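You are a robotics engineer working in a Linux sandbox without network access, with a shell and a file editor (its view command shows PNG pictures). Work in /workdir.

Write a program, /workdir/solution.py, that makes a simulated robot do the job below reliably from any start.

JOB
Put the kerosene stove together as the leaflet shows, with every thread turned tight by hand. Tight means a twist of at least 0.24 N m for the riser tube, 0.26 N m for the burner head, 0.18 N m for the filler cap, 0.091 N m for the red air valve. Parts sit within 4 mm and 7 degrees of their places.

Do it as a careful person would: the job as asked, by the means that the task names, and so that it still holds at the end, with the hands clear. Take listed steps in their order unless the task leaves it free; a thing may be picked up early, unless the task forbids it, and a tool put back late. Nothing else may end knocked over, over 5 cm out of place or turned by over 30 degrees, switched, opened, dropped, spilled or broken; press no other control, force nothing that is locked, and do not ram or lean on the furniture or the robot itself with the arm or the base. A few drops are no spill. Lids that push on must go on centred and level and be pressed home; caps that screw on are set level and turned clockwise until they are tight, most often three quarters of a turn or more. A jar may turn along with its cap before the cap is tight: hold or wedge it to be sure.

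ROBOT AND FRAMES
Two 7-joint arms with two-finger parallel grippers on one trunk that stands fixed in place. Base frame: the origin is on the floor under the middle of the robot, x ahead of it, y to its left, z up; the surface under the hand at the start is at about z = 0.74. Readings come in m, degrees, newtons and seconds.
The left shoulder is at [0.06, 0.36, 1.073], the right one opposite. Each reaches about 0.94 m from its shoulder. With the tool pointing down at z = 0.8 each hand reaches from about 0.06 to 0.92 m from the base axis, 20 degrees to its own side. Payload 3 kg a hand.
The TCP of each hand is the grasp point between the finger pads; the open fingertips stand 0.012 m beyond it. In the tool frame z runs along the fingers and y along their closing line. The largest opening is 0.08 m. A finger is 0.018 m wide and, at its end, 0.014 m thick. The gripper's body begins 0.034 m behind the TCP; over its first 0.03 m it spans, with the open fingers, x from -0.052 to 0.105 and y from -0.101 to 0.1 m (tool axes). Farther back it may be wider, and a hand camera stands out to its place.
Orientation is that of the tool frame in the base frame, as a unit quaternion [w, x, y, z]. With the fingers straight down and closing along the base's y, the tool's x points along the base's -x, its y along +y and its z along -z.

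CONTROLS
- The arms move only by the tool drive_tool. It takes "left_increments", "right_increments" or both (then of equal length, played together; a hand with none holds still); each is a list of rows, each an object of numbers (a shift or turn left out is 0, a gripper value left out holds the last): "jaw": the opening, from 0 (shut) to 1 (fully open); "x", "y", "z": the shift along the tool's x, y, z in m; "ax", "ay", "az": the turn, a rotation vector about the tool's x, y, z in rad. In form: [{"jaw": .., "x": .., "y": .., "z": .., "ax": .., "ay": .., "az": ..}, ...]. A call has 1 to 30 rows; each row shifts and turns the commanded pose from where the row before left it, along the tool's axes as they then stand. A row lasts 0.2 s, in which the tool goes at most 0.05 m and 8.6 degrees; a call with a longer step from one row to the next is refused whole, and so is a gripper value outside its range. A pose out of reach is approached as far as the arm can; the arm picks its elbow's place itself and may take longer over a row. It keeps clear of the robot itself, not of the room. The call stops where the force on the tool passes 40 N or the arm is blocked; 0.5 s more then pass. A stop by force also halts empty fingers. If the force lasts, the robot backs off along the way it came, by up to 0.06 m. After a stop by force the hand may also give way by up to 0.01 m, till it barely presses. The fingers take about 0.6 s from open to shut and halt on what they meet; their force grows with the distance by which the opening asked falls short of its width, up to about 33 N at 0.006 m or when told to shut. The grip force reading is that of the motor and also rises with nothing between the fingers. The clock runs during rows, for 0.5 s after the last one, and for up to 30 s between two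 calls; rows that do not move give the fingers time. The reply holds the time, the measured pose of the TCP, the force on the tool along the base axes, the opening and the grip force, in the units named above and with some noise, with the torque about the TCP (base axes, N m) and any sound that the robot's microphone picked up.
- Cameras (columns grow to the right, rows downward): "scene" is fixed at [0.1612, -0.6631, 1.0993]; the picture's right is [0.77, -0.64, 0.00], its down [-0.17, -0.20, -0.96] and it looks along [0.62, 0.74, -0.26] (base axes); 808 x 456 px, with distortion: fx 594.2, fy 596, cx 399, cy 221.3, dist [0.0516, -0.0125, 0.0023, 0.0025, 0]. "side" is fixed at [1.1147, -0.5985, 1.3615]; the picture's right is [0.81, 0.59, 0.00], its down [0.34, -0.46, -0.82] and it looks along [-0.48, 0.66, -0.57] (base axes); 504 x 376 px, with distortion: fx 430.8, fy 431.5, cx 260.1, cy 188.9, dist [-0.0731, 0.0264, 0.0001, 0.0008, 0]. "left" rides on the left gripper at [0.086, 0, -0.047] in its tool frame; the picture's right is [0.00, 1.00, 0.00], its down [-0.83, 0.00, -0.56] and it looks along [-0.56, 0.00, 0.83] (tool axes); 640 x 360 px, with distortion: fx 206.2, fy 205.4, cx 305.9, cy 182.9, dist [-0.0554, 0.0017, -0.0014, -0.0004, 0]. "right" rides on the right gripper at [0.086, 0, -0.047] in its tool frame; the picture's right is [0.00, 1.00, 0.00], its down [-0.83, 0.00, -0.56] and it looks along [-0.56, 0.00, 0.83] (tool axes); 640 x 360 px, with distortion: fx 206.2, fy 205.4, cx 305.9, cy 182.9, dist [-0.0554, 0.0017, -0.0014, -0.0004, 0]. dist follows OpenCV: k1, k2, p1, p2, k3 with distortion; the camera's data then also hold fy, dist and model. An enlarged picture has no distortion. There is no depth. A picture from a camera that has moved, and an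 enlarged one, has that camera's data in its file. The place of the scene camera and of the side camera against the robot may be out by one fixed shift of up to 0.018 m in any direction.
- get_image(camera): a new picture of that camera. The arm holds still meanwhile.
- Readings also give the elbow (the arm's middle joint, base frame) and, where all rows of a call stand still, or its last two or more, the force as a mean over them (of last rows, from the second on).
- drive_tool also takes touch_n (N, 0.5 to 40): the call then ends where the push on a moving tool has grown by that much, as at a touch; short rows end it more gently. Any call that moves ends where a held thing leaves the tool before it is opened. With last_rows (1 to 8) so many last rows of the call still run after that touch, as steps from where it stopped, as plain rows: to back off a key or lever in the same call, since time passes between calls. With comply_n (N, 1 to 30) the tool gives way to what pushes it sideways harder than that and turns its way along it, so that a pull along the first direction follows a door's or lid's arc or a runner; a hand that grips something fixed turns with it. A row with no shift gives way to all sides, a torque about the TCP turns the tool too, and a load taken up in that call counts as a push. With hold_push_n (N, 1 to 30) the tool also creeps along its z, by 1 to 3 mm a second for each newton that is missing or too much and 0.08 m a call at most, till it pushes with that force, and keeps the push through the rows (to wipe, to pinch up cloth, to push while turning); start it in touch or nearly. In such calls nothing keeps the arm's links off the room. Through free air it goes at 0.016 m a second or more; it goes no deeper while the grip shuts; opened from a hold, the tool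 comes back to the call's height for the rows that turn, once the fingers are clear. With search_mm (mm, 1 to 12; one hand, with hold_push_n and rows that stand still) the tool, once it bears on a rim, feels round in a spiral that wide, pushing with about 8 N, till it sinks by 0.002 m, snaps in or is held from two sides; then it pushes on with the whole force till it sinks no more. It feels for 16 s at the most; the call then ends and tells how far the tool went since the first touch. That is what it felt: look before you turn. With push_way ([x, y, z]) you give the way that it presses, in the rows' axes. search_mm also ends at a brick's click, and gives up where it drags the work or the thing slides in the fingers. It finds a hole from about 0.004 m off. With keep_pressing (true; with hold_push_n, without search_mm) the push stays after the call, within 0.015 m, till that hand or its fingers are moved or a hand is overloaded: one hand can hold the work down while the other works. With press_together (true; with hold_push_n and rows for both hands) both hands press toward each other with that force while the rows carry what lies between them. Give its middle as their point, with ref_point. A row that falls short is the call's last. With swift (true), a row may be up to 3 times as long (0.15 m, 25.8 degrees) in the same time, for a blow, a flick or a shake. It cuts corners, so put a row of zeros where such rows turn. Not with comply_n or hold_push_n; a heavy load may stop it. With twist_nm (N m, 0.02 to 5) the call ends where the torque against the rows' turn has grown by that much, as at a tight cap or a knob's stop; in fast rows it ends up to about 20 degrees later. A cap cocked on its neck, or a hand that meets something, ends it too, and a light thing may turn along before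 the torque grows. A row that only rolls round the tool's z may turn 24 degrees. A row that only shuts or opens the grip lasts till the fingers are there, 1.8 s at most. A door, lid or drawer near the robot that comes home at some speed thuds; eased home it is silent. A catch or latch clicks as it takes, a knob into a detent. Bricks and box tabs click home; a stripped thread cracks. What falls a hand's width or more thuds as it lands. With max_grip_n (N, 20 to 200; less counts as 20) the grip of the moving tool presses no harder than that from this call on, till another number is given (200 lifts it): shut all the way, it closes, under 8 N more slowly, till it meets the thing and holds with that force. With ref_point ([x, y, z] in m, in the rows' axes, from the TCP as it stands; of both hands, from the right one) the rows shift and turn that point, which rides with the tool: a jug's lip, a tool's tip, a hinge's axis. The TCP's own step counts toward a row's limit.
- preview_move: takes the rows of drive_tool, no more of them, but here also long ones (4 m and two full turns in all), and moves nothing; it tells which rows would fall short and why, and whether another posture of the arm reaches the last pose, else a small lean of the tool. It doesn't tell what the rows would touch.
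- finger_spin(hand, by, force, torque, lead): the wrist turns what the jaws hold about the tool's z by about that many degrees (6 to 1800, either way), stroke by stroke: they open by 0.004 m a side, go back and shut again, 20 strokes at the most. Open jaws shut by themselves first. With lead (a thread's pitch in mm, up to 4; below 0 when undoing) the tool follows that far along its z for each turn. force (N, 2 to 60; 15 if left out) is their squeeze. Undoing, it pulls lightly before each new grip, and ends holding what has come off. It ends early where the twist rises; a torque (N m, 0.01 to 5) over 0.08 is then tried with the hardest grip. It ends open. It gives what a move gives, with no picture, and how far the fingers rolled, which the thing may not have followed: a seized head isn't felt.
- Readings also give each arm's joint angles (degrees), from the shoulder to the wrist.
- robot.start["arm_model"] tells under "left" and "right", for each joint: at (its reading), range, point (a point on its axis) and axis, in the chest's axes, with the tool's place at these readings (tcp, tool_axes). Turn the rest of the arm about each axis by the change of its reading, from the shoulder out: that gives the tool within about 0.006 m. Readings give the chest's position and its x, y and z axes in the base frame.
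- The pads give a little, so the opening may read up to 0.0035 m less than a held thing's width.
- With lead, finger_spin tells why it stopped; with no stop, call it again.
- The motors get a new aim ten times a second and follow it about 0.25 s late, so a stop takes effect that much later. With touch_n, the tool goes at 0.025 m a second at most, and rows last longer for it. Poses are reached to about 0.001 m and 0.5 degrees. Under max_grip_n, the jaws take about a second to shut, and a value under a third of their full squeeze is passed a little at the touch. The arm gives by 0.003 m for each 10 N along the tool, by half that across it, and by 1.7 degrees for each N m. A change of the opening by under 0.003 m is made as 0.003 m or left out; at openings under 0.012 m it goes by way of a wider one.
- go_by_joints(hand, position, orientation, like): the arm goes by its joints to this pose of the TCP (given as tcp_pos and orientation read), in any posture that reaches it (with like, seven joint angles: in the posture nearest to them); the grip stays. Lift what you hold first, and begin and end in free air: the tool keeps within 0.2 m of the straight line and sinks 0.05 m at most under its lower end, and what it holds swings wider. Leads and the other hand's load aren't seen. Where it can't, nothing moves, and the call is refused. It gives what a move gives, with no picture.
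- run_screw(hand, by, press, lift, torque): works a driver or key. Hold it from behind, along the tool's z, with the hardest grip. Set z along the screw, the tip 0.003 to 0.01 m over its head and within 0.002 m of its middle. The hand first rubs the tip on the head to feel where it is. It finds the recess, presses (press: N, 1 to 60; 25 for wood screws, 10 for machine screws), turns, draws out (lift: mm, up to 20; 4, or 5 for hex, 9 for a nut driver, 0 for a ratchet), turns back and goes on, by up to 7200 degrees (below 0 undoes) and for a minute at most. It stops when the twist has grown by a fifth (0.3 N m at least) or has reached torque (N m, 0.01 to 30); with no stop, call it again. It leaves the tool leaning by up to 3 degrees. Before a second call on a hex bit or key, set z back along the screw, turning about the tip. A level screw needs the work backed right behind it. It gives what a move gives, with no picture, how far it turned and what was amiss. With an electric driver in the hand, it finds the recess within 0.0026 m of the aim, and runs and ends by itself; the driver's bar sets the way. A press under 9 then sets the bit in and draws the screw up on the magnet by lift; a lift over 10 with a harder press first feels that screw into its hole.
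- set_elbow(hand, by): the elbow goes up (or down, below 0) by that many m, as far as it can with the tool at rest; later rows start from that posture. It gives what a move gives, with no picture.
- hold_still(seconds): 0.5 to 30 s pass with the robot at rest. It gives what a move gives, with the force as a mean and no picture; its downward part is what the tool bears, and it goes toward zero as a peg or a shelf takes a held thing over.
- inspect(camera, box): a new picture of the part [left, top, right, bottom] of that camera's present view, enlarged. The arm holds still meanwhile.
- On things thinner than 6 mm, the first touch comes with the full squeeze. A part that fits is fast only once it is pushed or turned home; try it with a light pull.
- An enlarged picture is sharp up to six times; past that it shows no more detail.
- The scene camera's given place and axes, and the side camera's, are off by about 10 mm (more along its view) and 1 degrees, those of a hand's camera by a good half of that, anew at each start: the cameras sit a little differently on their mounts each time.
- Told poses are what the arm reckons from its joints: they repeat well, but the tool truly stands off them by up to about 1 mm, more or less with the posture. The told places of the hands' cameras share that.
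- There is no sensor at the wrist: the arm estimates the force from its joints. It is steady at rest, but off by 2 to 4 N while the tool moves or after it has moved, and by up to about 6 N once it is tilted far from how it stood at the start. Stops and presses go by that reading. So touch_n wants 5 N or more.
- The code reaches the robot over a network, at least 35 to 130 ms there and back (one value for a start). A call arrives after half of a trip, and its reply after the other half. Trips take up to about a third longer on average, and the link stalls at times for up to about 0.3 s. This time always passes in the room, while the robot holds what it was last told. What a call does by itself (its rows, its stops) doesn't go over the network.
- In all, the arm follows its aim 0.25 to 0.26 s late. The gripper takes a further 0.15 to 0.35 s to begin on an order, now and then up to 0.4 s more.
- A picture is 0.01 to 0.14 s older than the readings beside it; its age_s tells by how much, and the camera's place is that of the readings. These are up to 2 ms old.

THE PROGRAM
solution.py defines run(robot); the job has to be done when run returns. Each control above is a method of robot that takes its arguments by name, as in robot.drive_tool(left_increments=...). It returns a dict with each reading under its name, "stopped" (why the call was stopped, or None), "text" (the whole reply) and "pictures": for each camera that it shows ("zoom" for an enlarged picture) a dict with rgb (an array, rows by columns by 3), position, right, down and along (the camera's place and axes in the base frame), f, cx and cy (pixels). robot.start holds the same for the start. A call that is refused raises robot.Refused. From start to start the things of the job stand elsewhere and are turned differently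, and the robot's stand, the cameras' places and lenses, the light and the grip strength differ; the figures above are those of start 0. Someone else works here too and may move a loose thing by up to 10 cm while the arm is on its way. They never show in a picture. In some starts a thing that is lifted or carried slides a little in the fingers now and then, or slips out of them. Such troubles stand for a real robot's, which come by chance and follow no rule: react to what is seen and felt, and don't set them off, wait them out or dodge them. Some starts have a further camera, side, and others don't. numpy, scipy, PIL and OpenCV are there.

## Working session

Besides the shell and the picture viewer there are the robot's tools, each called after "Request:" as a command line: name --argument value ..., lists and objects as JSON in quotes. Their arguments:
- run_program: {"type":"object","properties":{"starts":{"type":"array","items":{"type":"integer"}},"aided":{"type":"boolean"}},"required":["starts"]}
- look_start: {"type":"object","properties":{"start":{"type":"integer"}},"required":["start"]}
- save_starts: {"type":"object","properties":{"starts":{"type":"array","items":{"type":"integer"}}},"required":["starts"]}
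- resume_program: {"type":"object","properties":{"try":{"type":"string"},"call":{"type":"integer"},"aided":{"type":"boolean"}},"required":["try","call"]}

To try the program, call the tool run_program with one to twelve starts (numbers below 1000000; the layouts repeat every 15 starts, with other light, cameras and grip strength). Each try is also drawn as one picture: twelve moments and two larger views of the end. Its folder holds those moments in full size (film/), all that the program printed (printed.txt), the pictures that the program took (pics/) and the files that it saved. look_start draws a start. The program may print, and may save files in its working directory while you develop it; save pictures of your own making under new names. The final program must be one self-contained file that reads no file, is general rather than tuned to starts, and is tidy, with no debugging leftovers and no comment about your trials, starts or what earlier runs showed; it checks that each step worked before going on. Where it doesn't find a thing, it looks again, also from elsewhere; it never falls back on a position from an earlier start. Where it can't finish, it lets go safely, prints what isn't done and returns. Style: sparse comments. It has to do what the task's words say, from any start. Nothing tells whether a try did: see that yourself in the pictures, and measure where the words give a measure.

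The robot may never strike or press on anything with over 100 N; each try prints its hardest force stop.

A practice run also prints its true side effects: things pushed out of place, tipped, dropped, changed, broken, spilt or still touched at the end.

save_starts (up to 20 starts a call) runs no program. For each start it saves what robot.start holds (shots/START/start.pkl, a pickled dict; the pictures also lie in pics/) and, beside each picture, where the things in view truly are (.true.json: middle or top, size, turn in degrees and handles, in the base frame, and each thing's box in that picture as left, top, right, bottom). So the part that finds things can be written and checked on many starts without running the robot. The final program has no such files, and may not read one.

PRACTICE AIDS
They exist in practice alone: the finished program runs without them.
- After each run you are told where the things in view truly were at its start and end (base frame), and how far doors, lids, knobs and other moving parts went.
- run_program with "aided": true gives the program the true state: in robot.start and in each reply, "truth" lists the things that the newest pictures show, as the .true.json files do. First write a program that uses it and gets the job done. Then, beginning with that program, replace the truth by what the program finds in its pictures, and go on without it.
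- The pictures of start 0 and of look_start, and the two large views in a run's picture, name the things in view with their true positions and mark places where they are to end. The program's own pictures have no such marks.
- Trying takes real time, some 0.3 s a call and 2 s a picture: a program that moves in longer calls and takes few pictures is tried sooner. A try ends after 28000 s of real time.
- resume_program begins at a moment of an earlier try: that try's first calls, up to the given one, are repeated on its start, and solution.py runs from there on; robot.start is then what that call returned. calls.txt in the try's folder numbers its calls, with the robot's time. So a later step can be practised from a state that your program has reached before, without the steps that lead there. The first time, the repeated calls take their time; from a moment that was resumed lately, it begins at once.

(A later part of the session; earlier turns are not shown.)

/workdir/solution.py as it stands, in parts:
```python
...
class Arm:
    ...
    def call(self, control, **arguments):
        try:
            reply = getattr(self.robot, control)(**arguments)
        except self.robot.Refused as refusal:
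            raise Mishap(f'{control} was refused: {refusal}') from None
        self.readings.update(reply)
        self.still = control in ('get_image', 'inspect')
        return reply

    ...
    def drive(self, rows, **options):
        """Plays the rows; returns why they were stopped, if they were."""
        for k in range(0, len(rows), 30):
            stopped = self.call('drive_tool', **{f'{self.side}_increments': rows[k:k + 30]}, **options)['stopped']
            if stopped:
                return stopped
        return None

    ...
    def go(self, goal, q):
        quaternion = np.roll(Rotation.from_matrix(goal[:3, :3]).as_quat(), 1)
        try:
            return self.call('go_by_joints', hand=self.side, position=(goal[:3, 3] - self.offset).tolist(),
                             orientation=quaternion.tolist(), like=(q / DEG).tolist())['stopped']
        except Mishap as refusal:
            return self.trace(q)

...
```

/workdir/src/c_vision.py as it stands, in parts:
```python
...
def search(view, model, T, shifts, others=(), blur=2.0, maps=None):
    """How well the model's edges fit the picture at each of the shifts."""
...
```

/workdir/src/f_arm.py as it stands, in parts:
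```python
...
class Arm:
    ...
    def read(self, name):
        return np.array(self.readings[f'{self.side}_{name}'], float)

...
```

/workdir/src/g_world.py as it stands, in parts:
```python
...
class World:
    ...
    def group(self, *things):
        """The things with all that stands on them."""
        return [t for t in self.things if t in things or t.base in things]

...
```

Request:
run_program --starts '[113,114,115,116,117,118,119,120,121,122,123,124]' --aided false

```text
start 113: the program ran to its end; ended at 1798 s after 1130 calls; force stops 0; side effects: none; picture: runs/036_start113/film.png
truly, at the start (base frame, m): stove tank middle [0.8, 0.077, 0.798], turned -177.0 degrees; fuel strainer middle [0.576, -0.018, 0.751], turned -105.0 degrees; pump plunger middle [0.919, -0.319, 0.772], turned 53.0 degrees; copper spirit cup middle [0.656, -0.027, 0.746], turned 35.0 degrees; inner flame cap middle [0.636, 0.165, 0.747], turned -48.0 degrees; outer flame cap middle [0.605, -0.211, 0.753], turned -51.0 degrees; wind guard middle [0.893, -0.232, 0.757], turned -74.0 degrees; stove leg middle [0.725, -0.138, 0.828], turned -97.0 degrees; stove leg middle [0.72, -0.183, 0.828], turned -97.0 degrees; stove leg middle [0.714, -0.228, 0.828], turned -97.0 degrees; pan ring middle [0.772, 0.4, 0.747], turned 16.0 degrees; filler cap middle [0.657, 0.229, 0.756], turned 45.0 degrees; red air valve middle [0.591, 0.336, 0.746], turned -16.0 degrees; riser tube middle [0.725, 0.206, 0.753], turned 176.0 degrees; burner head middle [0.87, -0.104, 0.77], turned -99.0 degrees; parts block middle [0.713, -0.237, 0.753], turned -97.0 degrees
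truly, at the end (base frame, m): stove tank middle [0.707, -0.004, 0.798], turned -142.0 degrees; fuel strainer middle [0.732, 0.039, 0.837], turned 82.0 degrees; pump plunger middle [0.63, -0.023, 0.85], turned -126.0 degrees; copper spirit cup middle [0.712, -0.011, 0.86], turned 80.0 degrees; inner flame cap middle [0.713, -0.011, 0.915], turned 126.0 degrees; outer flame cap middle [0.713, -0.011, 0.915], turned 138.0 degrees; wind guard middle [0.713, -0.011, 0.907], turned -156.0 degrees; stove leg middle [0.68, -0.093, 0.868], turned -78.0 degrees; stove leg middle [0.801, 0.002, 0.868], turned -10.0 degrees; stove leg middle [0.658, 0.058, 0.868], turned -51.0 degrees; pan ring middle [0.709, -0.023, 0.947], turned -22.0 degrees; filler cap middle [0.733, 0.039, 0.845], turned -125.0 degrees; red air valve middle [0.733, 0.039, 0.861], turned -9.0 degrees; riser tube middle [0.713, -0.011, 0.849], turned 143.0 degrees; burner head middle [0.713, -0.011, 0.887], turned -4.0 degrees
The stove is put together.

start 114: the program ran to its end; ended at 1755 s after 1103 calls; force stops 0; side effects: none; picture: runs/036_start114/film.png
truly, at the start (base frame, m): stove tank middle [0.658, 0.142, 0.798], turned 176.0 degrees; fuel strainer middle [0.605, 0.566, 0.751], turned 168.0 degrees; pump plunger middle [0.885, -0.126, 0.772], turned -78.0 degrees; copper spirit cup middle [0.804, 0.128, 0.746], turned -17.0 degrees; inner flame cap middle [0.681, -0.023, 0.747], turned -36.0 degrees; outer flame cap middle [0.618, -0.009, 0.753], turned -108.0 degrees; wind guard middle [0.688, -0.204, 0.757], turned 95.0 degrees; stove leg middle [0.811, -0.007, 0.828], turned -98.0 degrees; stove leg middle [0.805, -0.051, 0.828], turned -98.0 degrees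; stove leg middle [0.799, -0.096, 0.828], turned -98.0 degrees; pan ring middle [0.802, 0.557, 0.747], turned 87.0 degrees; filler cap middle [0.841, 0.225, 0.756], turned -171.0 degrees; red air valve middle [0.613, 0.318, 0.746], turned -146.0 degrees; riser tube middle [0.762, 0.296, 0.753], turned 23.0 degrees; burner head middle [0.903, 0.073, 0.77], turned -38.0 degrees; parts block middle [0.798, -0.106, 0.753], turned -98.0 degrees
truly, at the end (base frame, m): stove tank middle [0.66, 0.143, 0.798], turned 176.0 degrees; fuel strainer middle [0.708, 0.158, 0.837], turned 60.0 degrees; pump plunger middle [0.589, 0.18, 0.85], turned 0.0 degrees; copper spirit cup middle [0.66, 0.134, 0.86], turned -26.0 degrees; inner flame cap middle [0.659, 0.134, 0.915], turned 36.0 degrees; outer flame cap middle [0.659, 0.134, 0.915], turned -7.0 degrees; wind guard middle [0.659, 0.134, 0.907], turned -14.0 degrees; stove leg middle [0.58, 0.095, 0.868], turned -155.0 degrees; stove leg middle [0.733, 0.086, 0.868], turned -61.0 degrees; stove leg middle [0.665, 0.222, 0.868], turned 179.0 degrees; pan ring middle [0.661, 0.146, 0.947], turned 176.0 degrees; filler cap middle [0.708, 0.158, 0.845], turned 163.0 degrees; red air valve middle [0.708, 0.158, 0.861], turned -20.0 degrees; riser tube middle [0.659, 0.134, 0.849], turned -124.0 degrees; burner head middle [0.659, 0.134, 0.887], turned -61.0 degrees
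The stove is put together.

start 115: the program ran to its end; ended at 1839 s after 1125 calls; force stops 0; side effects: none; picture: runs/036_start115/film.png
truly, at the start (base frame, m): stove tank middle [0.704, 0.174, 0.798], turned 97.0 degrees; fuel strainer middle [0.664, -0.056, 0.751], turned -69.0 degrees; pump plunger middle [0.779, -0.201, 0.772], turned -77.0 degrees; copper spirit cup middle [0.63, 0.007, 0.746], turned -162.0 degrees; inner flame cap middle [0.889, -0.09, 0.747], turned 23.0 degrees; outer flame cap middle [0.631, -0.213, 0.753], turned 141.0 degrees; wind guard middle [0.776, -0.002, 0.757], turned 105.0 degrees; stove leg middle [0.82, -0.095, 0.828], turned -90.0 degrees; stove leg middle [0.82, -0.14, 0.828], turned -90.0 degrees; stove leg middle [0.82, -0.185, 0.828], turned -90.0 degrees; pan ring middle [0.809, 0.469, 0.747], turned 152.0 degrees; filler cap middle [0.641, 0.335, 0.756], turned -171.0 degrees; red air valve middle [0.601, 0.42, 0.746], turned 120.0 degrees; riser tube middle [0.865, 0.214, 0.753], turned 51.0 degrees; burner head middle [0.72, -0.345, 0.77], turned 157.0 degrees; parts block middle [0.82, -0.195, 0.753], turned -90.0 degrees
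truly, at the end (base frame, m): stove tank middle [0.705, 0.172, 0.798], turned 96.0 degrees; fuel strainer middle [0.727, 0.128, 0.837], turned 117.0 degrees; pump plunger middle [0.73, 0.248, 0.85], turned 20.0 degrees; copper spirit cup middle [0.696, 0.171, 0.86], turned -61.0 degrees; inner flame cap middle [0.696, 0.172, 0.915], turned 15.0 degrees; outer flame cap middle [0.696, 0.171, 0.915], turned 177.0 degrees; wind guard middle [0.696, 0.172, 0.907], turned -54.0 degrees; stove leg middle [0.645, 0.242, 0.868], turned -32.0 degrees; stove leg middle [0.66, 0.091, 0.868], turned -99.0 degrees; stove leg middle [0.784, 0.18, 0.868], turned -124.0 degrees; pan ring middle [0.691, 0.161, 0.947], turned -25.0 degrees; filler cap middle [0.727, 0.127, 0.845], turned 95.0 degrees; red air valve middle [0.727, 0.127, 0.861], turned 154.0 degrees; riser tube middle [0.696, 0.171, 0.849], turned -177.0 degrees; burner head middle [0.696, 0.171, 0.887], turned -14.0 degrees
The stove is put together.

start 116: the program ran to its end; ended at 1658 s after 1040 calls; force stops 0; side effects: none; picture: runs/036_start116/film.png
truly, at the start (base frame, m): stove tank middle [0.705, -0.051, 0.798], turned -92.0 degrees; fuel strainer middle [0.668, 0.197, 0.751], turned 66.0 degrees; pump plunger middle [0.726, -0.225, 0.772], turned -87.0 degrees; copper spirit cup middle [0.672, -0.491, 0.746], turned 44.0 degrees; inner flame cap middle [0.841, -0.185, 0.747], turned 151.0 degrees; outer flame cap middle [0.928, -0.303, 0.753], turned -3.0 degrees; wind guard middle [0.641, -0.245, 0.757], turned 104.0 degrees; stove leg middle [0.821, -0.259, 0.828], turned -85.0 degrees; stove leg middle [0.825, -0.304, 0.828], turned -85.0 degrees; stove leg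 middle [0.829, -0.349, 0.828], turned -85.0 degrees; pan ring middle [0.792, 0.169, 0.747], turned 180.0 degrees; filler cap middle [0.755, 0.35, 0.756], turned -106.0 degrees; red air valve middle [0.645, 0.276, 0.746], turned 93.0 degrees; riser tube middle [0.572, 0.06, 0.753], turned -109.0 degrees; burner head middle [0.665, -0.347, 0.77], turned 88.0 degrees; parts block middle [0.83, -0.359, 0.753], turned -85.0 degrees
truly, at the end (base frame, m): stove tank middle [0.671, -0.02, 0.798], turned -94.0 degrees; fuel strainer middle [0.656, 0.028, 0.837], turned 3.0 degrees; pump plunger middle [0.633, -0.091, 0.85], turned 17.0 degrees; copper spirit cup middle [0.681, -0.021, 0.86], turned -101.0 degrees; inner flame cap middle [0.68, -0.02, 0.915], turned -5.0 degrees; outer flame cap middle [0.68, -0.021, 0.915], turned 158.0 degrees; wind guard middle [0.68, -0.021, 0.907], turned 115.0 degrees; stove leg middle [0.719, -0.1, 0.868], turned -66.0 degrees; stove leg middle [0.729, 0.052, 0.868], turned -43.0 degrees; stove leg middle [0.592, -0.015, 0.868], turned -40.0 degrees; pan ring middle [0.685, -0.032, 0.947], turned 26.0 degrees; filler cap middle [0.656, 0.027, 0.845], turned 149.0 degrees; red air valve middle [0.656, 0.027, 0.861], turned -22.0 degrees; riser tube middle [0.68, -0.021, 0.849], turned -82.0 degrees; burner head middle [0.68, -0.021, 0.887], turned 92.0 degrees
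The stove is put together.

start 117: the program ran to its end; ended at 2300 s after 1433 calls; force stops 0; side effects: none; picture: runs/036_start117/film.png
truly, at the start (base frame, m): stove tank middle [0.663, -0.158, 0.798], turned 96.0 degrees; fuel strainer middle [0.711, -0.029, 0.751], turned -63.0 degrees; pump plunger middle [0.805, -0.156, 0.772], turned -23.0 degrees; copper spirit cup middle [0.587, -0.339, 0.746], turned 98.0 degrees; inner flame cap middle [0.878, -0.097, 0.747], turned 131.0 degrees; outer flame cap middle [0.687, -0.404, 0.753], turned 26.0 degrees; wind guard middle [0.697, -0.56, 0.757], turned -79.0 degrees; stove leg middle [0.819, -0.293, 0.828], turned -90.0 degrees; stove leg middle [0.819, -0.338, 0.828], turned -90.0 degrees; stove leg middle [0.819, -0.383, 0.828], turned -90.0 degrees; pan ring middle [0.697, 0.257, 0.747], turned 79.0 degrees; filler cap middle [0.617, 0.063, 0.756], turned -1.0 degrees; red air valve middle [0.826, 0.122, 0.746], turned 100.0 degrees; riser tube middle [0.663, -0.323, 0.753], turned 152.0 degrees; burner head middle [0.956, -0.391, 0.77], turned -49.0 degrees
truly, at the end (base frame, m): stove tank middle [0.639, -0.304, 0.798], turned 81.0 degrees; pump plunger middle [0.683, -0.238, 0.85], turned 72.0 degrees; copper spirit cup middle [0.63, -0.303, 0.86], turned -12.0 degrees; inner flame cap middle [0.973, -0.065, 0.75], turned -28.0 degrees; outer flame cap middle [0.687, -0.404, 0.753], turned 26.0 degrees; wind guard middle [0.697, -0.56, 0.757], turned -79.0 degrees; stove leg middle [0.895, -0.173, 0.828], turned -123.0 degrees; stove leg middle [0.869, -0.21, 0.828], turned -125.0 degrees; stove leg middle [0.848, -0.25, 0.828], turned -127.0 degrees; pan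 ring middle [0.697, 0.257, 0.747], turned 79.0 degrees; filler cap middle [0.65, -0.353, 0.845], turned -107.0 degrees; red air valve middle [0.65, -0.353, 0.861], turned 169.0 degrees; riser tube middle [0.63, -0.303, 0.849], turned -166.0 degrees; burner head middle [0.63, -0.303, 0.887], turned 140.0 degrees
Mishap: the burner head slipped out of the fingers.
Mishap: the tank has turned in the fingers.
Mishap: the inner flame cap slipped out of the fingers.
Mishap: the inner flame cap cannot be reached.
Mishap: the inner flame cap is not where it should be.
Mishap: the block cannot be moved aside.
Mishap: the tank has moved.
Mishap: the strainer slipped out of the fingers.
Mishap: the block cannot be moved aside.
Mishap: the block cannot be moved aside.
Mishap: the air valve slipped out of the fingers.
Mishap: the air valve slipped out of the fingers.
Mishap: the block cannot be moved aside.
Mishap: the block cannot be moved aside.
Mishap: the block cannot be moved aside.
Mishap: the block cannot be moved aside.
Mishap: the block cannot be moved aside.
Mishap: the inner flame cap cannot be reached.
Mishap: the inner flame cap cannot be reached.
Mishap: the inner flame cap cannot be reached.
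Mishap: the inner flame cap is not where it should be.
Mishap: the inner flame cap cannot be reached.
Mishap: the inner flame cap cannot be reached.
Mishap: the inner flame cap cannot be reached.
Mishap: the inner flame cap cannot be reached.
Mishap: the inner flame cap cannot be reached.
Mishap: the inner flame cap cannot be reached.
Mishap: the inner flame cap cannot be reached.
Mishap: the inner flame cap cannot be reached.
Mishap: the inner flame cap cannot be reached.
Mishap: the inner flame cap cannot be reached.
Mishap: the inner flame cap cannot be reached.
Mishap: the inner flame cap cannot be reached.
Mishap: the inner flame cap cannot be reached.
Mishap: the inner flame cap cannot be reached.
Mishap: the block cannot be moved aside.
Mishap: the block cannot be moved aside.
Mishap: the block cannot be moved aside.
The block is not back in its place.
Not done: inner flame cap, outer flame cap, wind guard, leg 1, leg 2, leg 3, pan ring.

start 118: the program ran to its end; ended at 1779 s after 1099 calls; force stops 0; side effects: none; picture: runs/036_start118/film.png
truly, at the start (base frame, m): stove tank middle [0.729, 0.013, 0.798], turned -1.0 degrees; fuel strainer middle [0.594, 0.378, 0.751], turned -62.0 degrees; pump plunger middle [0.884, -0.054, 0.772], turned 16.0 degrees; copper spirit cup middle [0.591, -0.031, 0.746], turned -172.0 degrees; inner flame cap middle [0.716, -0.119, 0.747], turned 173.0 degrees; outer flame cap middle [0.923, -0.265, 0.753], turned -26.0 degrees; wind guard middle [0.634, -0.299, 0.757], turned -151.0 degrees; stove leg middle [0.82, -0.195, 0.828], turned -90.0 degrees; stove leg middle [0.82, -0.24, 0.828], turned -90.0 degrees; stove leg middle [0.82, -0.285, 0.828], turned -90.0 degrees; pan ring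 middle [0.811, 0.255, 0.747], turned -28.0 degrees; filler cap middle [0.65, 0.33, 0.756], turned -34.0 degrees; red air valve middle [0.602, 0.238, 0.746], turned -28.0 degrees; riser tube middle [0.604, -0.193, 0.753], turned 109.0 degrees; burner head middle [0.743, -0.299, 0.77], turned 151.0 degrees; parts block middle [0.82, -0.295, 0.753], turned -90.0 degrees
truly, at the end (base frame, m): stove tank middle [0.725, -0.003, 0.798], turned -16.0 degrees; fuel strainer middle [0.675, -0.007, 0.837], turned 146.0 degrees; pump plunger middle [0.787, -0.054, 0.85], turned -40.0 degrees; copper spirit cup middle [0.729, 0.006, 0.86], turned 151.0 degrees; inner flame cap middle [0.728, 0.006, 0.915], turned 68.0 degrees; outer flame cap middle [0.729, 0.005, 0.915], turned -26.0 degrees; wind guard middle [0.728, 0.006, 0.907], turned 148.0 degrees; stove leg middle [0.813, 0.028, 0.868], turned 28.0 degrees; stove leg middle [0.666, 0.069, 0.868], turned -28.0 degrees; stove leg middle [0.704, -0.079, 0.868], turned -30.0 degrees; pan ring middle [0.721, 0.014, 0.947], turned -136.0 degrees; filler cap middle [0.676, -0.007, 0.845], turned -129.0 degrees; red air valve middle [0.676, -0.007, 0.861], turned 62.0 degrees; riser tube middle [0.728, 0.006, 0.849], turned 75.0 degrees; burner head middle [0.728, 0.006, 0.887], turned 99.0 degrees
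The stove is put together.

start 119: the program ran to its end; ended at 1657 s after 1018 calls; force stops 0; side effects: none; picture: runs/036_start119/film.png
truly, at the start (base frame, m): stove tank middle [0.745, 0.126, 0.798], turned 167.0 degrees; fuel strainer middle [0.568, 0.196, 0.751], turned 146.0 degrees; pump plunger middle [0.822, -0.014, 0.772], turned -56.0 degrees; copper spirit cup middle [0.76, -0.025, 0.746], turned 10.0 degrees; inner flame cap middle [0.638, -0.192, 0.747], turned -145.0 degrees; outer flame cap middle [0.609, -0.032, 0.753], turned 50.0 degrees; wind guard middle [0.664, -0.283, 0.757], turned -98.0 degrees; stove leg middle [0.82, -0.095, 0.828], turned -90.0 degrees; stove leg middle [0.82, -0.14, 0.828], turned -90.0 degrees; stove leg middle [0.82, -0.185, 0.828], turned -90.0 degrees; pan ring middle [0.799, 0.359, 0.747], turned -92.0 degrees; filler cap middle [0.728, 0.521, 0.756], turned -38.0 degrees; red air valve middle [0.622, 0.319, 0.746], turned -82.0 degrees; riser tube middle [0.716, -0.213, 0.753], turned -150.0 degrees; burner head middle [0.879, -0.329, 0.764], turned 123.0 degrees; parts block middle [0.82, -0.195, 0.753], turned -90.0 degrees
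truly, at the end (base frame, m): stove tank middle [0.747, 0.126, 0.798], turned 168.0 degrees; fuel strainer middle [0.796, 0.133, 0.837], turned -109.0 degrees; pump plunger middle [0.682, 0.174, 0.85], turned -93.0 degrees; copper spirit cup middle [0.745, 0.117, 0.86], turned -84.0 degrees; inner flame cap middle [0.744, 0.117, 0.915], turned 158.0 degrees; outer flame cap middle [0.744, 0.117, 0.915], turned -143.0 degrees; wind guard middle [0.745, 0.118, 0.907], turned 114.0 degrees; stove leg middle [0.661, 0.09, 0.868], turned 122.0 degrees; stove leg middle [0.81, 0.058, 0.868], turned 2.0 degrees; stove leg middle [0.764, 0.203, 0.868], turned -163.0 degrees; pan ring middle [0.753, 0.109, 0.947], turned 47.0 degrees; filler cap middle [0.796, 0.134, 0.845], turned 122.0 degrees; red air valve middle [0.796, 0.134, 0.861], turned 8.0 degrees; riser tube middle [0.745, 0.118, 0.849], turned -101.0 degrees; burner head middle [0.745, 0.118, 0.887], turned -170.0 degrees
Mishap: the air valve slipped out of the fingers.
The stove is put together.

start 120: the program ran to its end; ended at 1735 s after 1097 calls; force stops 0; side effects: none; picture: runs/036_start120/film.png
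truly, at the start (base frame, m): stove tank middle [0.661, 0.035, 0.798], turned 9.0 degrees; fuel strainer middle [0.607, 0.347, 0.751], turned -23.0 degrees; pump plunger middle [0.926, -0.201, 0.772], turned -29.0 degrees; copper spirit cup middle [0.837, -0.081, 0.746], turned -127.0 degrees; inner flame cap middle [0.748, -0.201, 0.747], turned -142.0 degrees; outer flame cap middle [0.806, 0.092, 0.753], turned 67.0 degrees; wind guard middle [0.655, -0.272, 0.757], turned 46.0 degrees; stove leg middle [0.822, -0.173, 0.828], turned -90.0 degrees; stove leg middle [0.822, -0.218, 0.828], turned -90.0 degrees; stove leg middle [0.822, -0.263, 0.828], turned -90.0 degrees; pan ring middle [0.771, 0.266, 0.747], turned 103.0 degrees; filler cap middle [0.748, 0.417, 0.756], turned -87.0 degrees; red air valve middle [0.598, 0.395, 0.746], turned 83.0 degrees; riser tube middle [0.66, -0.126, 0.753], turned 138.0 degrees; burner head middle [0.639, -0.362, 0.77], turned 11.0 degrees
truly, at the end (base frame, m): stove tank middle [0.659, 0.032, 0.798], turned 8.0 degrees; fuel strainer middle [0.615, 0.008, 0.837], turned 0.0 degrees; pump plunger middle [0.735, 0.01, 0.85], turned -26.0 degrees; copper spirit cup middle [0.658, 0.041, 0.86], turned 92.0 degrees; inner flame cap middle [0.658, 0.041, 0.915], turned -165.0 degrees; outer flame cap middle [0.658, 0.041, 0.915], turned -3.0 degrees; wind guard middle [0.657, 0.041, 0.907], turned -126.0 degrees; stove leg middle [0.726, 0.096, 0.868], turned -23.0 degrees; stove leg middle [0.575, 0.074, 0.868], turned -3.0 degrees; stove leg middle [0.669, -0.046, 0.868], turned -4.0 degrees; pan ring middle [0.659, 0.029, 0.947], turned 8.0 degrees; filler cap middle [0.615, 0.008, 0.845], turned -89.0 degrees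; red air valve middle [0.615, 0.008, 0.861], turned 95.0 degrees; riser tube middle [0.657, 0.041, 0.849], turned 72.0 degrees; burner head middle [0.657, 0.041, 0.887], turned -179.0 degrees
Mishap: the filler cap slipped out of the fingers.
The stove is put together.

start 121: the program ran to its end; ended at 932 s after 564 calls; force stops 0; side effects: none; picture: runs/036_start121/film.png
truly, at the start (base frame, m): stove tank middle [0.673, -0.028, 0.798], turned -6.0 degrees; fuel strainer middle [0.662, 0.118, 0.751], turned 45.0 degrees; pump plunger middle [0.837, -0.446, 0.772], turned -157.0 degrees; copper spirit cup middle [0.816, -0.045, 0.746], turned -155.0 degrees; inner flame cap middle [0.586, -0.222, 0.747], turned 35.0 degrees; outer flame cap middle [0.655, -0.267, 0.753], turned 172.0 degrees; wind guard middle [0.73, -0.197, 0.757], turned 87.0 degrees; stove leg middle [0.812, -0.214, 0.828], turned -91.0 degrees; stove leg middle [0.811, -0.259, 0.828], turned -91.0 degrees; stove leg middle [0.81, -0.304, 0.828], turned -91.0 degrees; pan ring middle [0.78, 0.297, 0.747], turned -47.0 degrees; filler cap middle [0.813, 0.041, 0.756], turned 152.0 degrees; red air valve middle [0.806, 0.119, 0.746], turned -84.0 degrees; riser tube middle [0.595, -0.277, 0.753], turned -106.0 degrees; burner head middle [0.862, -0.147, 0.77], turned 82.0 degrees; parts block middle [0.81, -0.314, 0.753], turned -91.0 degrees
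truly, at the end (base frame, m): stove tank middle [0.672, -0.028, 0.798], turned -6.0 degrees; fuel strainer middle [0.624, -0.042, 0.837], turned 24.0 degrees; pump plunger middle [0.837, -0.446, 0.772], turned -157.0 degrees; copper spirit cup middle [0.815, -0.102, 0.746], turned -155.0 degrees; inner flame cap middle [0.586, -0.222, 0.747], turned 35.0 degrees; outer flame cap middle [0.655, -0.267, 0.753], turned 172.0 degrees; wind guard middle [0.73, -0.197, 0.757], turned 87.0 degrees; stove leg middle [0.812, -0.214, 0.828], turned -91.0 degrees; stove leg middle [0.811, -0.259, 0.828], turned -91.0 degrees; stove leg middle [0.81, -0.304, 0.828], turned -91.0 degrees; pan ring middle [0.78, 0.297, 0.747], turned -47.0 degrees; filler cap middle [0.623, -0.042, 0.845], turned 94.0 degrees; red air valve middle [0.954, 0.128, 0.75], turned -18.0 degrees; riser tube middle [0.595, -0.277, 0.753], turned -106.0 degrees; burner head middle [0.862, -0.147, 0.77], turned 82.0 degrees
Mishap: the fingers met something beside the spirit cup.
Mishap: something on the table has moved.
Mishap: the air valve slipped out of the fingers.
Mishap: the air valve cannot be reached.
Mishap: the air valve cannot be reached.
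Mishap: the air valve cannot be reached.
Mishap: the air valve cannot be reached.
Mishap: the air valve cannot be reached.
Mishap: the air valve cannot be reached.
Mishap: the air valve cannot be reached.
Mishap: the air valve cannot be reached.
Mishap: the air valve cannot be reached.
Mishap: the air valve cannot be reached.
Mishap: the air valve cannot be reached.
Mishap: the air valve cannot be reached.
Mishap: the air valve cannot be reached.
Mishap: the air valve cannot be reached.
Mishap: the air valve cannot be reached.
Mishap: the air valve cannot be reached.
Mishap: the air valve cannot be reached.
Mishap: the air valve cannot be reached.
Not done: air valve, plunger, riser tube, spirit cup, burner head, inner flame cap, outer flame cap, wind guard, leg 1, leg 2, leg 3, pan ring.

start 122: the program ran to its end; ended at 1685 s after 1108 calls; force stops 0; side effects: none; picture: runs/036_start122/film.png
truly, at the start (base frame, m): stove tank middle [0.701, 0.05, 0.798], turned -90.0 degrees; fuel strainer middle [0.77, 0.179, 0.751], turned -147.0 degrees; pump plunger middle [0.656, -0.107, 0.772], turned 53.0 degrees; copper spirit cup middle [0.73, -0.184, 0.746], turned -166.0 degrees; inner flame cap middle [0.764, -0.252, 0.747], turned 66.0 degrees; outer flame cap middle [0.762, -0.081, 0.753], turned -53.0 degrees; wind guard middle [0.848, -0.368, 0.757], turned -40.0 degrees; stove leg middle [0.876, -0.079, 0.828], turned -99.0 degrees; stove leg middle [0.868, -0.124, 0.828], turned -99.0 degrees; stove leg middle [0.861, -0.168, 0.828], turned -99.0 degrees; pan ring middle [0.777, 0.476, 0.747], turned 71.0 degrees; filler cap middle [0.632, 0.214, 0.756], turned -179.0 degrees; red air valve middle [0.841, 0.201, 0.746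], turned -77.0 degrees; riser tube middle [0.581, 0.202, 0.753], turned -111.0 degrees; burner head middle [0.652, -0.229, 0.77], turned 1.0 degrees
truly, at the end (base frame, m): stove tank middle [0.699, 0.054, 0.798], turned -88.0 degrees; fuel strainer middle [0.679, 0.1, 0.837], turned -150.0 degrees; pump plunger middle [0.668, -0.019, 0.85], turned -93.0 degrees; copper spirit cup middle [0.707, 0.054, 0.86], turned 81.0 degrees; inner flame cap middle [0.707, 0.054, 0.915], turned -158.0 degrees; outer flame cap middle [0.709, 0.054, 0.915], turned 113.0 degrees; wind guard middle [0.708, 0.054, 0.907], turned 81.0 degrees; stove leg middle [0.754, -0.021, 0.868], turned 31.0 degrees; stove leg middle [0.75, 0.131, 0.868], turned -60.0 degrees; stove leg middle [0.62, 0.052, 0.868], turned -147.0 degrees; pan ring middle [0.695, 0.053, 0.947], turned -89.0 degrees; filler cap middle [0.68, 0.1, 0.845], turned 120.0 degrees; red air valve middle [0.68, 0.1, 0.861], turned -34.0 degrees; riser tube middle [0.708, 0.054, 0.849], turned -160.0 degrees; burner head middle [0.708, 0.054, 0.887], turned -93.0 degrees
Mishap: the air valve is not to be seen down on its seat.
Mishap: the fingers met something beside the air valve.
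The stove is put together.

start 123: the program ran to its end; ended at 1820 s after 1114 calls; force stops 0; side effects: none; picture: runs/036_start123/film.png
truly, at the start (base frame, m): stove tank middle [0.812, 0.169, 0.798], turned -13.0 degrees; fuel strainer middle [0.62, 0.252, 0.751], turned -51.0 degrees; pump plunger middle [0.861, 0.006, 0.772], turned -130.0 degrees; copper spirit cup middle [0.616, -0.074, 0.746], turned -108.0 degrees; inner flame cap middle [0.82, -0.404, 0.747], turned -100.0 degrees; outer flame cap middle [0.627, 0.007, 0.753], turned 139.0 degrees; wind guard middle [0.734, -0.06, 0.757], turned -43.0 degrees; stove leg middle [0.82, -0.095, 0.828], turned -90.0 degrees; stove leg middle [0.82, -0.14, 0.828], turned -90.0 degrees; stove leg middle [0.82, -0.185, 0.828], turned -90.0 degrees; pan ring middle [0.78, 0.455, 0.747], turned 43.0 degrees; filler cap middle [0.674, 0.069, 0.756], turned 174.0 degrees; red air valve middle [0.602, 0.097, 0.746], turned 92.0 degrees; riser tube middle [0.709, -0.296, 0.753], turned -180.0 degrees; burner head middle [0.9, -0.12, 0.77], turned -82.0 degrees; parts block middle [0.82, -0.195, 0.753], turned -90.0 degrees
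truly, at the end (base frame, m): stove tank middle [0.776, 0.171, 0.798], turned -49.0 degrees; fuel strainer middle [0.732, 0.194, 0.837], turned 66.0 degrees; pump plunger middle [0.799, 0.095, 0.85], turned -156.0 degrees; copper spirit cup middle [0.783, 0.177, 0.86], turned -73.0 degrees; inner flame cap middle [0.783, 0.178, 0.915], turned -150.0 degrees; outer flame cap middle [0.783, 0.177, 0.915], turned 89.0 degrees; wind guard middle [0.783, 0.178, 0.907], turned -46.0 degrees; stove leg middle [0.866, 0.148, 0.868], turned -31.0 degrees; stove leg middle [0.766, 0.264, 0.868], turned 163.0 degrees; stove leg middle [0.717, 0.119, 0.868], turned 159.0 degrees; pan ring middle [0.773, 0.169, 0.947], turned -49.0 degrees; filler cap middle [0.732, 0.195, 0.845], turned -174.0 degrees; red air valve middle [0.732, 0.195, 0.861], turned 21.0 degrees; riser tube middle [0.783, 0.177, 0.849], turned -124.0 degrees; burner head middle [0.783, 0.177, 0.887], turned -73.0 degrees
Mishap: something on the table has moved.
The stove is put together.

start 124: the program ran to its end; ended at 2053 s after 1295 calls; force stops 0; side effects: none; picture: runs/036_start124/film.png
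truly, at the start (base frame, m): stove tank middle [0.661, 0.106, 0.798], turned -89.0 degrees; fuel strainer middle [0.696, 0.362, 0.751], turned -28.0 degrees; pump plunger middle [0.729, -0.266, 0.772], turned 8.0 degrees; copper spirit cup middle [0.726, -0.36, 0.746], turned 50.0 degrees; inner flame cap middle [0.661, -0.077, 0.747], turned 74.0 degrees; outer flame cap middle [0.842, 0.198, 0.753], turned 95.0 degrees; wind guard middle [0.591, -0.221, 0.757], turned 178.0 degrees; stove leg middle [0.841, -0.105, 0.828], turned -98.0 degrees; stove leg middle [0.834, -0.149, 0.828], turned -98.0 degrees; stove leg middle [0.828, -0.194, 0.828], turned -98.0 degrees; pan ring middle [0.849, 0.457, 0.747], turned -66.0 degrees; filler cap middle [0.845, 0.13, 0.756], turned -2.0 degrees; red air valve middle [0.694, 0.259, 0.746], turned -124.0 degrees; riser tube middle [0.659, -0.134, 0.753], turned -48.0 degrees; burner head middle [0.883, 0.003, 0.77], turned 129.0 degrees; parts block middle [0.826, -0.204, 0.753], turned -98.0 degrees
truly, at the end (base frame, m): stove tank middle [0.693, 0.074, 0.798], turned -89.0 degrees; fuel strainer middle [0.674, 0.12, 0.837], turned 170.0 degrees; pump plunger middle [0.662, 0.001, 0.85], turned -60.0 degrees; copper spirit cup middle [0.702, 0.075, 0.86], turned 2.0 degrees; inner flame cap middle [0.702, 0.075, 0.915], turned 30.0 degrees; outer flame cap middle [0.703, 0.074, 0.915], turned 97.0 degrees; wind guard middle [0.701, 0.074, 0.907], turned 180.0 degrees; stove leg middle [0.748, 0.0, 0.868], turned 154.0 degrees; stove leg middle [0.744, 0.152, 0.868], turned -13.0 degrees; stove leg middle [0.613, 0.072, 0.868], turned -77.0 degrees; pan ring middle [0.706, 0.084, 0.947], turned 152.0 degrees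; filler cap middle [0.674, 0.12, 0.845], turned 58.0 degrees; red air valve middle [0.674, 0.12, 0.861], turned -33.0 degrees; riser tube middle [0.702, 0.074, 0.849], turned -173.0 degrees; burner head middle [0.702, 0.074, 0.887], turned 51.0 degrees
Mishap: the strainer slipped out of the fingers.
Mishap: the strainer slipped out of the fingers.
Mishap: the riser tube slipped out of the fingers.
The stove is put together.
```

```bash
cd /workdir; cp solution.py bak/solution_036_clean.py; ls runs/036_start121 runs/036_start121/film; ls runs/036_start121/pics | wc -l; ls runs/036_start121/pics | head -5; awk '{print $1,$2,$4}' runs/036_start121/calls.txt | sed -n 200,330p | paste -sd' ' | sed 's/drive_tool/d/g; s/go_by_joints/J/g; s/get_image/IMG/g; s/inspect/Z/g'
```

```text
runs/036_start121:
calls.txt
film
film.png
pics
printed.txt
solution.py

runs/036_start121/film:
00_0s.png
01_36s.png
02_62s.png
03_110s.png
04_159s.png
05_231s.png
06_294s.png
07_406s.png
08_567s.png
09_738s.png
10_830s.png
11_932s.png
286
000_left.json
000_left.png
000_right.json
000_right.png
000_scene.json
200 341.6 d 201 345.1 d 202 346.3 J 203 349.7 d 204 350.9 J 205 351.8 d 206 353.0 d 207 353.1 Z 208 354.4 Z 209 354.5 IMG 210 356.5 d 211 357.7 d 212 358.9 d 213 360.1 d 214 361.3 d 215 365.4 d 216 366.6 d 217 367.8 d 218 368.9 d 219 370.5 d 220 371.6 J 221 373.3 d 222 374.1 J 223 374.9 d 224 376.1 d 225 376.2 Z 226 376.3 IMG 227 376.9 Z 228 378.1 d 229 380.3 d 230 381.5 d 231 382.8 d 232 383.9 d 233 385.1 d 234 386.9 d 235 395.1 d 236 396.5 d 237 399.3 d 238 400.5 d 239 400.8 Z 240 400.9 IMG 241 401.4 Z 242 402.8 d 243 404.0 d 244 405.2 d 245 406.4 d 246 408.3 d 247 414.2 d 248 415.5 d 249 416.5 d 250 418.9 d 251 421.7 d 252 423.3 d 253 426.2 d 254 427.4 d 255 427.5 Z 256 427.6 IMG 257 428.1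 Z 258 429.5 d 259 430.7 d 260 432.4 d 261 439.8 d 262 441.9 d 263 444.4 d 264 445.6 d 265 445.7 Z 266 445.8 IMG 267 446.4 Z 268 447.8 d 269 449.5 d 270 456.9 d 271 458.5 d 272 461.1 d 273 462.3 d 274 462.4 Z 275 462.5 IMG 276 463.0 Z 277 464.4 d 278 466.1 d 279 471.4 d 280 472.7 d 281 473.9 d 282 476.3 d 283 479.3 d 284 480.9 d 285 483.5 d 286 484.7 d 287 484.8 Z 288 484.9 IMG 289 485.5 Z 290 486.9 d 291 488.1 d 292 489.3 d 293 491.1 d 294 497.9 d 295 499.2 d 296 500.4 d 297 501.4 d 298 502.7 d 299 503.7 d 300 504.7 d 301 506.0 d 302 507.0 d 303 508.0 d 304 510.0 d 305 511.6 d 306 514.4 d 307 515.6 d 308 515.7 Z 309 515.8 IMG 310 516.6 Z 311 517.6 d 312 519.0 d 313 521.6 J 314 525.8 d 315 526.6 J 316 527.6 d 317 528.8 d 318 528.9 IMG 319 529.1 Z 320 532.3 d 321 533.5 d 322 534.7 d 323 536.9 d 324 540.3 d 325 541.2 d 326 542.8 d 327 543.6 d 328 546.0 d 329 548.0 d 330 549.4 d
```

View /workdir/runs/036_start121/film.png

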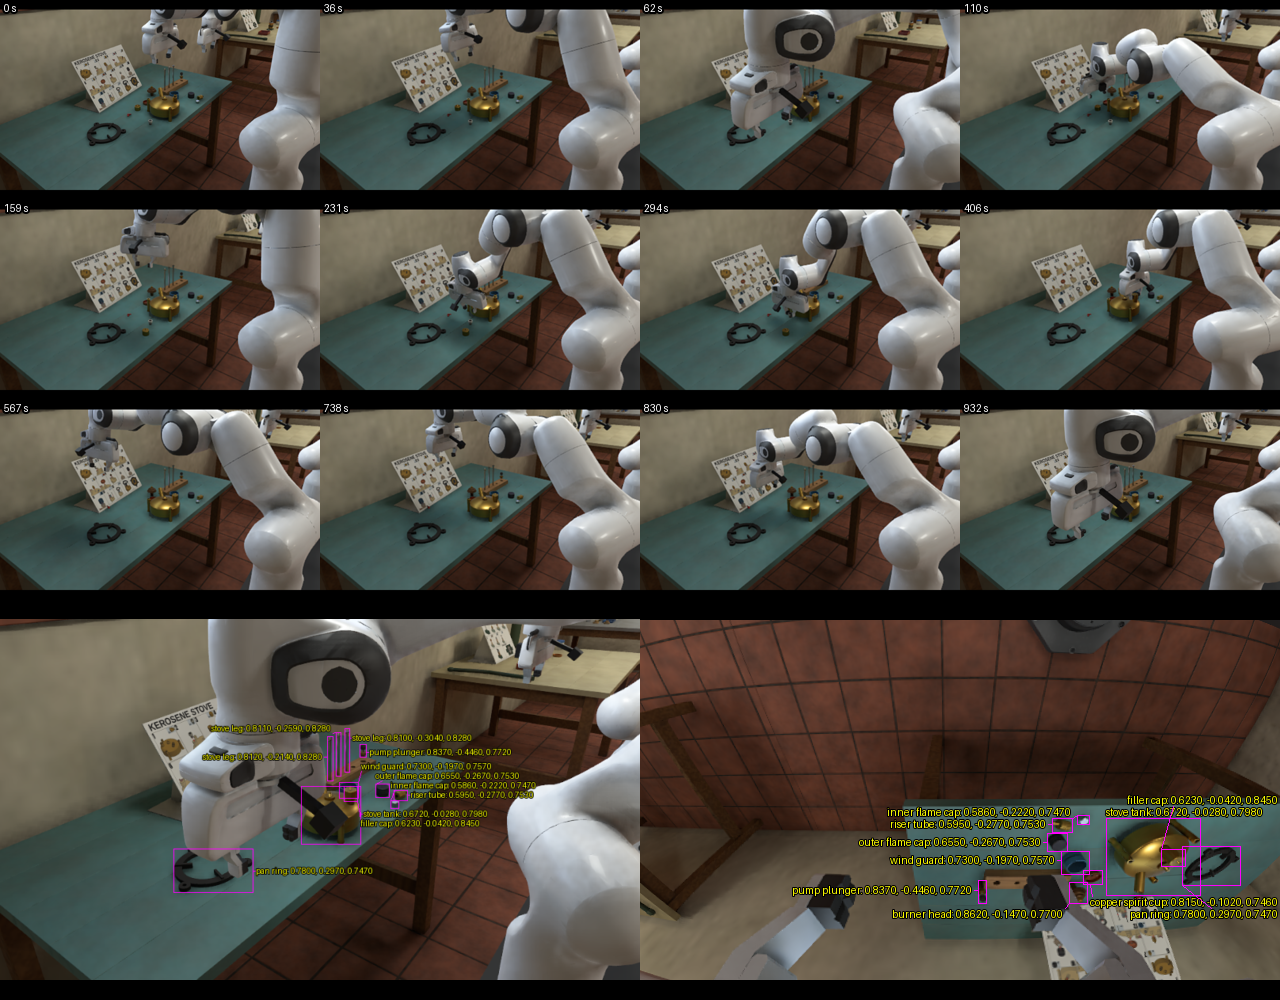

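```bash
cd /workdir && awk '{print $1,$2,$4}' runs/036_start121/calls.txt | sed -n 312,360p | paste -sd' ' | sed 's/drive_tool/d/g; s/go_by_joints/J/g; s/get_image/IMG/g; s/inspect/Z/g'; ls runs/036_start121/pics | sed -n 1,400p | grep json | paste -sd' ' | cut -c1-2500; cat runs/036_start121/pics/$(ls runs/036_start121/pics | grep json | sed -n 100p) | head -c 900; head -3 runs/036_start121/calls.txt
```

```text
312 519.0 d 313 521.6 J 314 525.8 d 315 526.6 J 316 527.6 d 317 528.8 d 318 528.9 IMG 319 529.1 Z 320 532.3 d 321 533.5 d 322 534.7 d 323 536.9 d 324 540.3 d 325 541.2 d 326 542.8 d 327 543.6 d 328 546.0 d 329 548.0 d 330 549.4 d 331 551.0 J 332 552.6 J 333 554.3 J 334 555.1 J 335 556.5 d 336 557.7 d 337 557.8 IMG 338 559.5 J 339 560.3 J 340 561.6 d 341 561.7 IMG 342 565.0 J 343 566.8 d 344 567.6 J 345 568.8 d 346 568.9 IMG 347 569.1 Z 348 571.3 Z 349 572.1 Z 350 576.0 J 351 582.7 d 352 583.5 J 353 584.3 d 354 585.5 d 355 585.6 Z 356 590.1 J 357 591.9 J 358 592.7 J 359 593.9 d 360 594.0 IMG
000_left.json 000_right.json 000_scene.json 000_side.json 003_zoom.json 006_zoom.json 007_zoom.json 011_zoom.json 014_zoom.json 015_zoom.json 024_left.json 025_zoom.json 026_zoom.json 028_zoom.json 029_zoom.json 034_left.json 035_zoom.json 036_zoom.json 038_zoom.json 039_zoom.json 040_zoom.json 041_zoom.json 043_zoom.json 044_zoom.json 045_zoom.json 056_right.json 057_zoom.json 058_zoom.json 064_right.json 071_zoom.json 072_zoom.json 088_left.json 089_zoom.json 111_zoom.json 119_zoom.json 134_right.json 135_zoom.json 149_zoom.json 150_zoom.json 163_left.json 164_zoom.json 171_left.json 175_left.json 176_zoom.json 183_zoom.json 184_zoom.json 191_left.json 192_zoom.json 204_zoom.json 205_zoom.json 206_left.json 218_zoom.json 225_left.json 226_zoom.json 242_zoom.json 243_zoom.json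 244_left.json 261_zoom.json 262_left.json 263_zoom.json 276_zoom.json 277_left.json 278_zoom.json 293_zoom.json 294_left.json 295_zoom.json 304_zoom.json 305_left.json 306_zoom.json 314_zoom.json 315_left.json 316_zoom.json 328_zoom.json 329_left.json 330_zoom.json 350_zoom.json 351_left.json 352_zoom.json 360_left.json 361_zoom.json 380_left.json 384_left.json 390_left.json 391_zoom.json 392_zoom.json 393_zoom.json 399_zoom.json 404_left.json 409_left.json 414_left.json 415_zoom.json 416_zoom.json 421_left.json 422_zoom.json 430_zoom.json 435_left.json 439_left.json 444_left.json 445_zoom.json 446_zoom.json 447_zoom.json 454_zoom.json 459_left.json 463_left.json 468_left.json 469_zoom.json 470_zoom.json 477_zoom.json 482_left.json 486_left.json 491_left.json 492_zoom.json 497_left.json 498_zoom.json 506_zoom.json 511_left.json 515_left.json 520_left.json 521_zoom.json 522_zoom.json 529_zoom.json 534_left.json 538_left.json 543_left.json 544_zoom.json 545_zoom.json 550_left.json 551_zoom.json 559_zoom.json 564_left.json 568_left.json 573_left.json 574_zoom.json 575_zoom.json 581_zoom.json 587_left.json 591_left.json 596_left.json 597_zoom.json 598_zoom.json 603_left.json 604_zoom.json 611_zoom.json
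{"position": [0.7988, 0.3561, 1.1217], "right": [1.0, 0.0006, 0.0024], "down": [-0.0004, -0.9131, 0.4078], "along": [0.0025, -0.4078, -0.9131], "f": 1195.1, "cx": -82.7, "cy": 18.6, "age_s": 0.048}1 1.0 s drive_tool
2 2.0 s drive_tool
3 2.1 s inspect
```

```bash
cd /workdir && cat > /tmp/s.py <<'EOF'
import re,glob
for f in sorted(glob.glob('runs/03[2-5]_*/log.txt')):
    L=open(f).read().split('\n')
    for i,l in enumerate(L):
        m=re.search(r'MISHAP the (.*) slipped out',l)
        if not m: continue
        n=m.group(1)
        j=max(k for k in range(i) if f' take {n} ' in L[k])
        src=[x for x in L[j:i] if f'measure {n}' in x]
        goal=re.search(r'goal \[([^\]]*)\]',L[j]).group(1)
        p=re.findall(r'\[([^\]\[v]*)\]',src[0])[-1] if src else '?'
        after=next((re.search(r"\(\[([^\]]*)\]\), (\d+)",x) for x in L[i:] if 'blob' in x and f"('{n}'" in x),None)
        tags=' '.join(x.split()[2][:6] for x in L[j+1:i] if x.split()[2] not in('measure','at','gripped','rivals','explore','blob','table','slipped'))
        r=lambda s:[round(float(v)) for v in s.replace(',',' ').split()[:2]]
        print(f[5:17],n[:10].ljust(10),r(p) if p!='?' else p,'->',r(goal),'found',after and (r(after.group(1)),int(after.group(2))),'|',tags.replace('traced','t'))
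EOF
python3 /tmp/s.py
```

```text
032_start93/ outer flam [628, 8] -> [783, 176] found ([641, 6], 0) | STOP
032_start93/ wind guard [735, -59] -> [785, 179] found ([677, -97], 0) | STOP
034_start46/ filler cap [630, 194] -> [675, 420] found ([683, 178], 151) | STOP
034_start46/ spirit cup [690, -435] -> [674, -19] found ([693, -437], 0) | STOP
034_start49/ spirit cup [726, -360] -> [700, 120] found ([727, -363], 0) | STOP
034_start61/ wind guard [729, -195] -> [672, -20] found ([719, -201], 0) | STOP
034_start72/ burner hea [955, -391] -> [720, 75] found ([990, -322], 137) | STOP
034_start74/ pan ring   [847, 412] -> [745, 118] found ([849, 413], 0) | STOP
034_start99/ filler cap [843, 225] -> [684, 271] found ([810, 287], 152) | t STOP
035_start100 strainer   [663, -57] -> [727, 127] found ([707, -45], 180) | STOP
035_start100 wind guard [776, -4] -> [695, 171] found ([773, -31], 0) | STOP
035_start101 burner hea [668, -347] -> [713, -47] found ([607, -339], 137) | t STOP
035_start101 burner hea [652, -443] -> [713, -47] found ([656, -557], 137) | STOP
035_start105 wind guard [657, -273] -> [661, 46] found ([897, 15], 90) | t STOP
035_start108 riser tube [730, -296] -> [780, 177] found ([713, -296], 90) | STOP
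035_start108 riser tube [731, -295] -> [780, 177] found ([602, -325], 90) | STOP
035_start108 outer flam [626, 8] -> [776, 177] found ([627, 7], 0) | STOP
035_start108 leg 2      [692, 319] -> [700, -5] found ([703, 424], 89) | STOP
035_start110 filler cap [860, 34] -> [735, 180] found ([847, 204], 89) | t STOP
035_start110 strainer   [642, 354] -> [652, 44] found ([657, 296], 178) | t STOP
035_start110 strainer   [658, 297] -> [675, 334] found ([672, 395], 76) | t t STOP
035_start110 filler cap [831, 210] -> [652, 46] found ([698, 257], 90) | STOP STOP
035_start112 outer flam [708, -29] -> [768, 319] found ([766, -29], 180) | STOP
```

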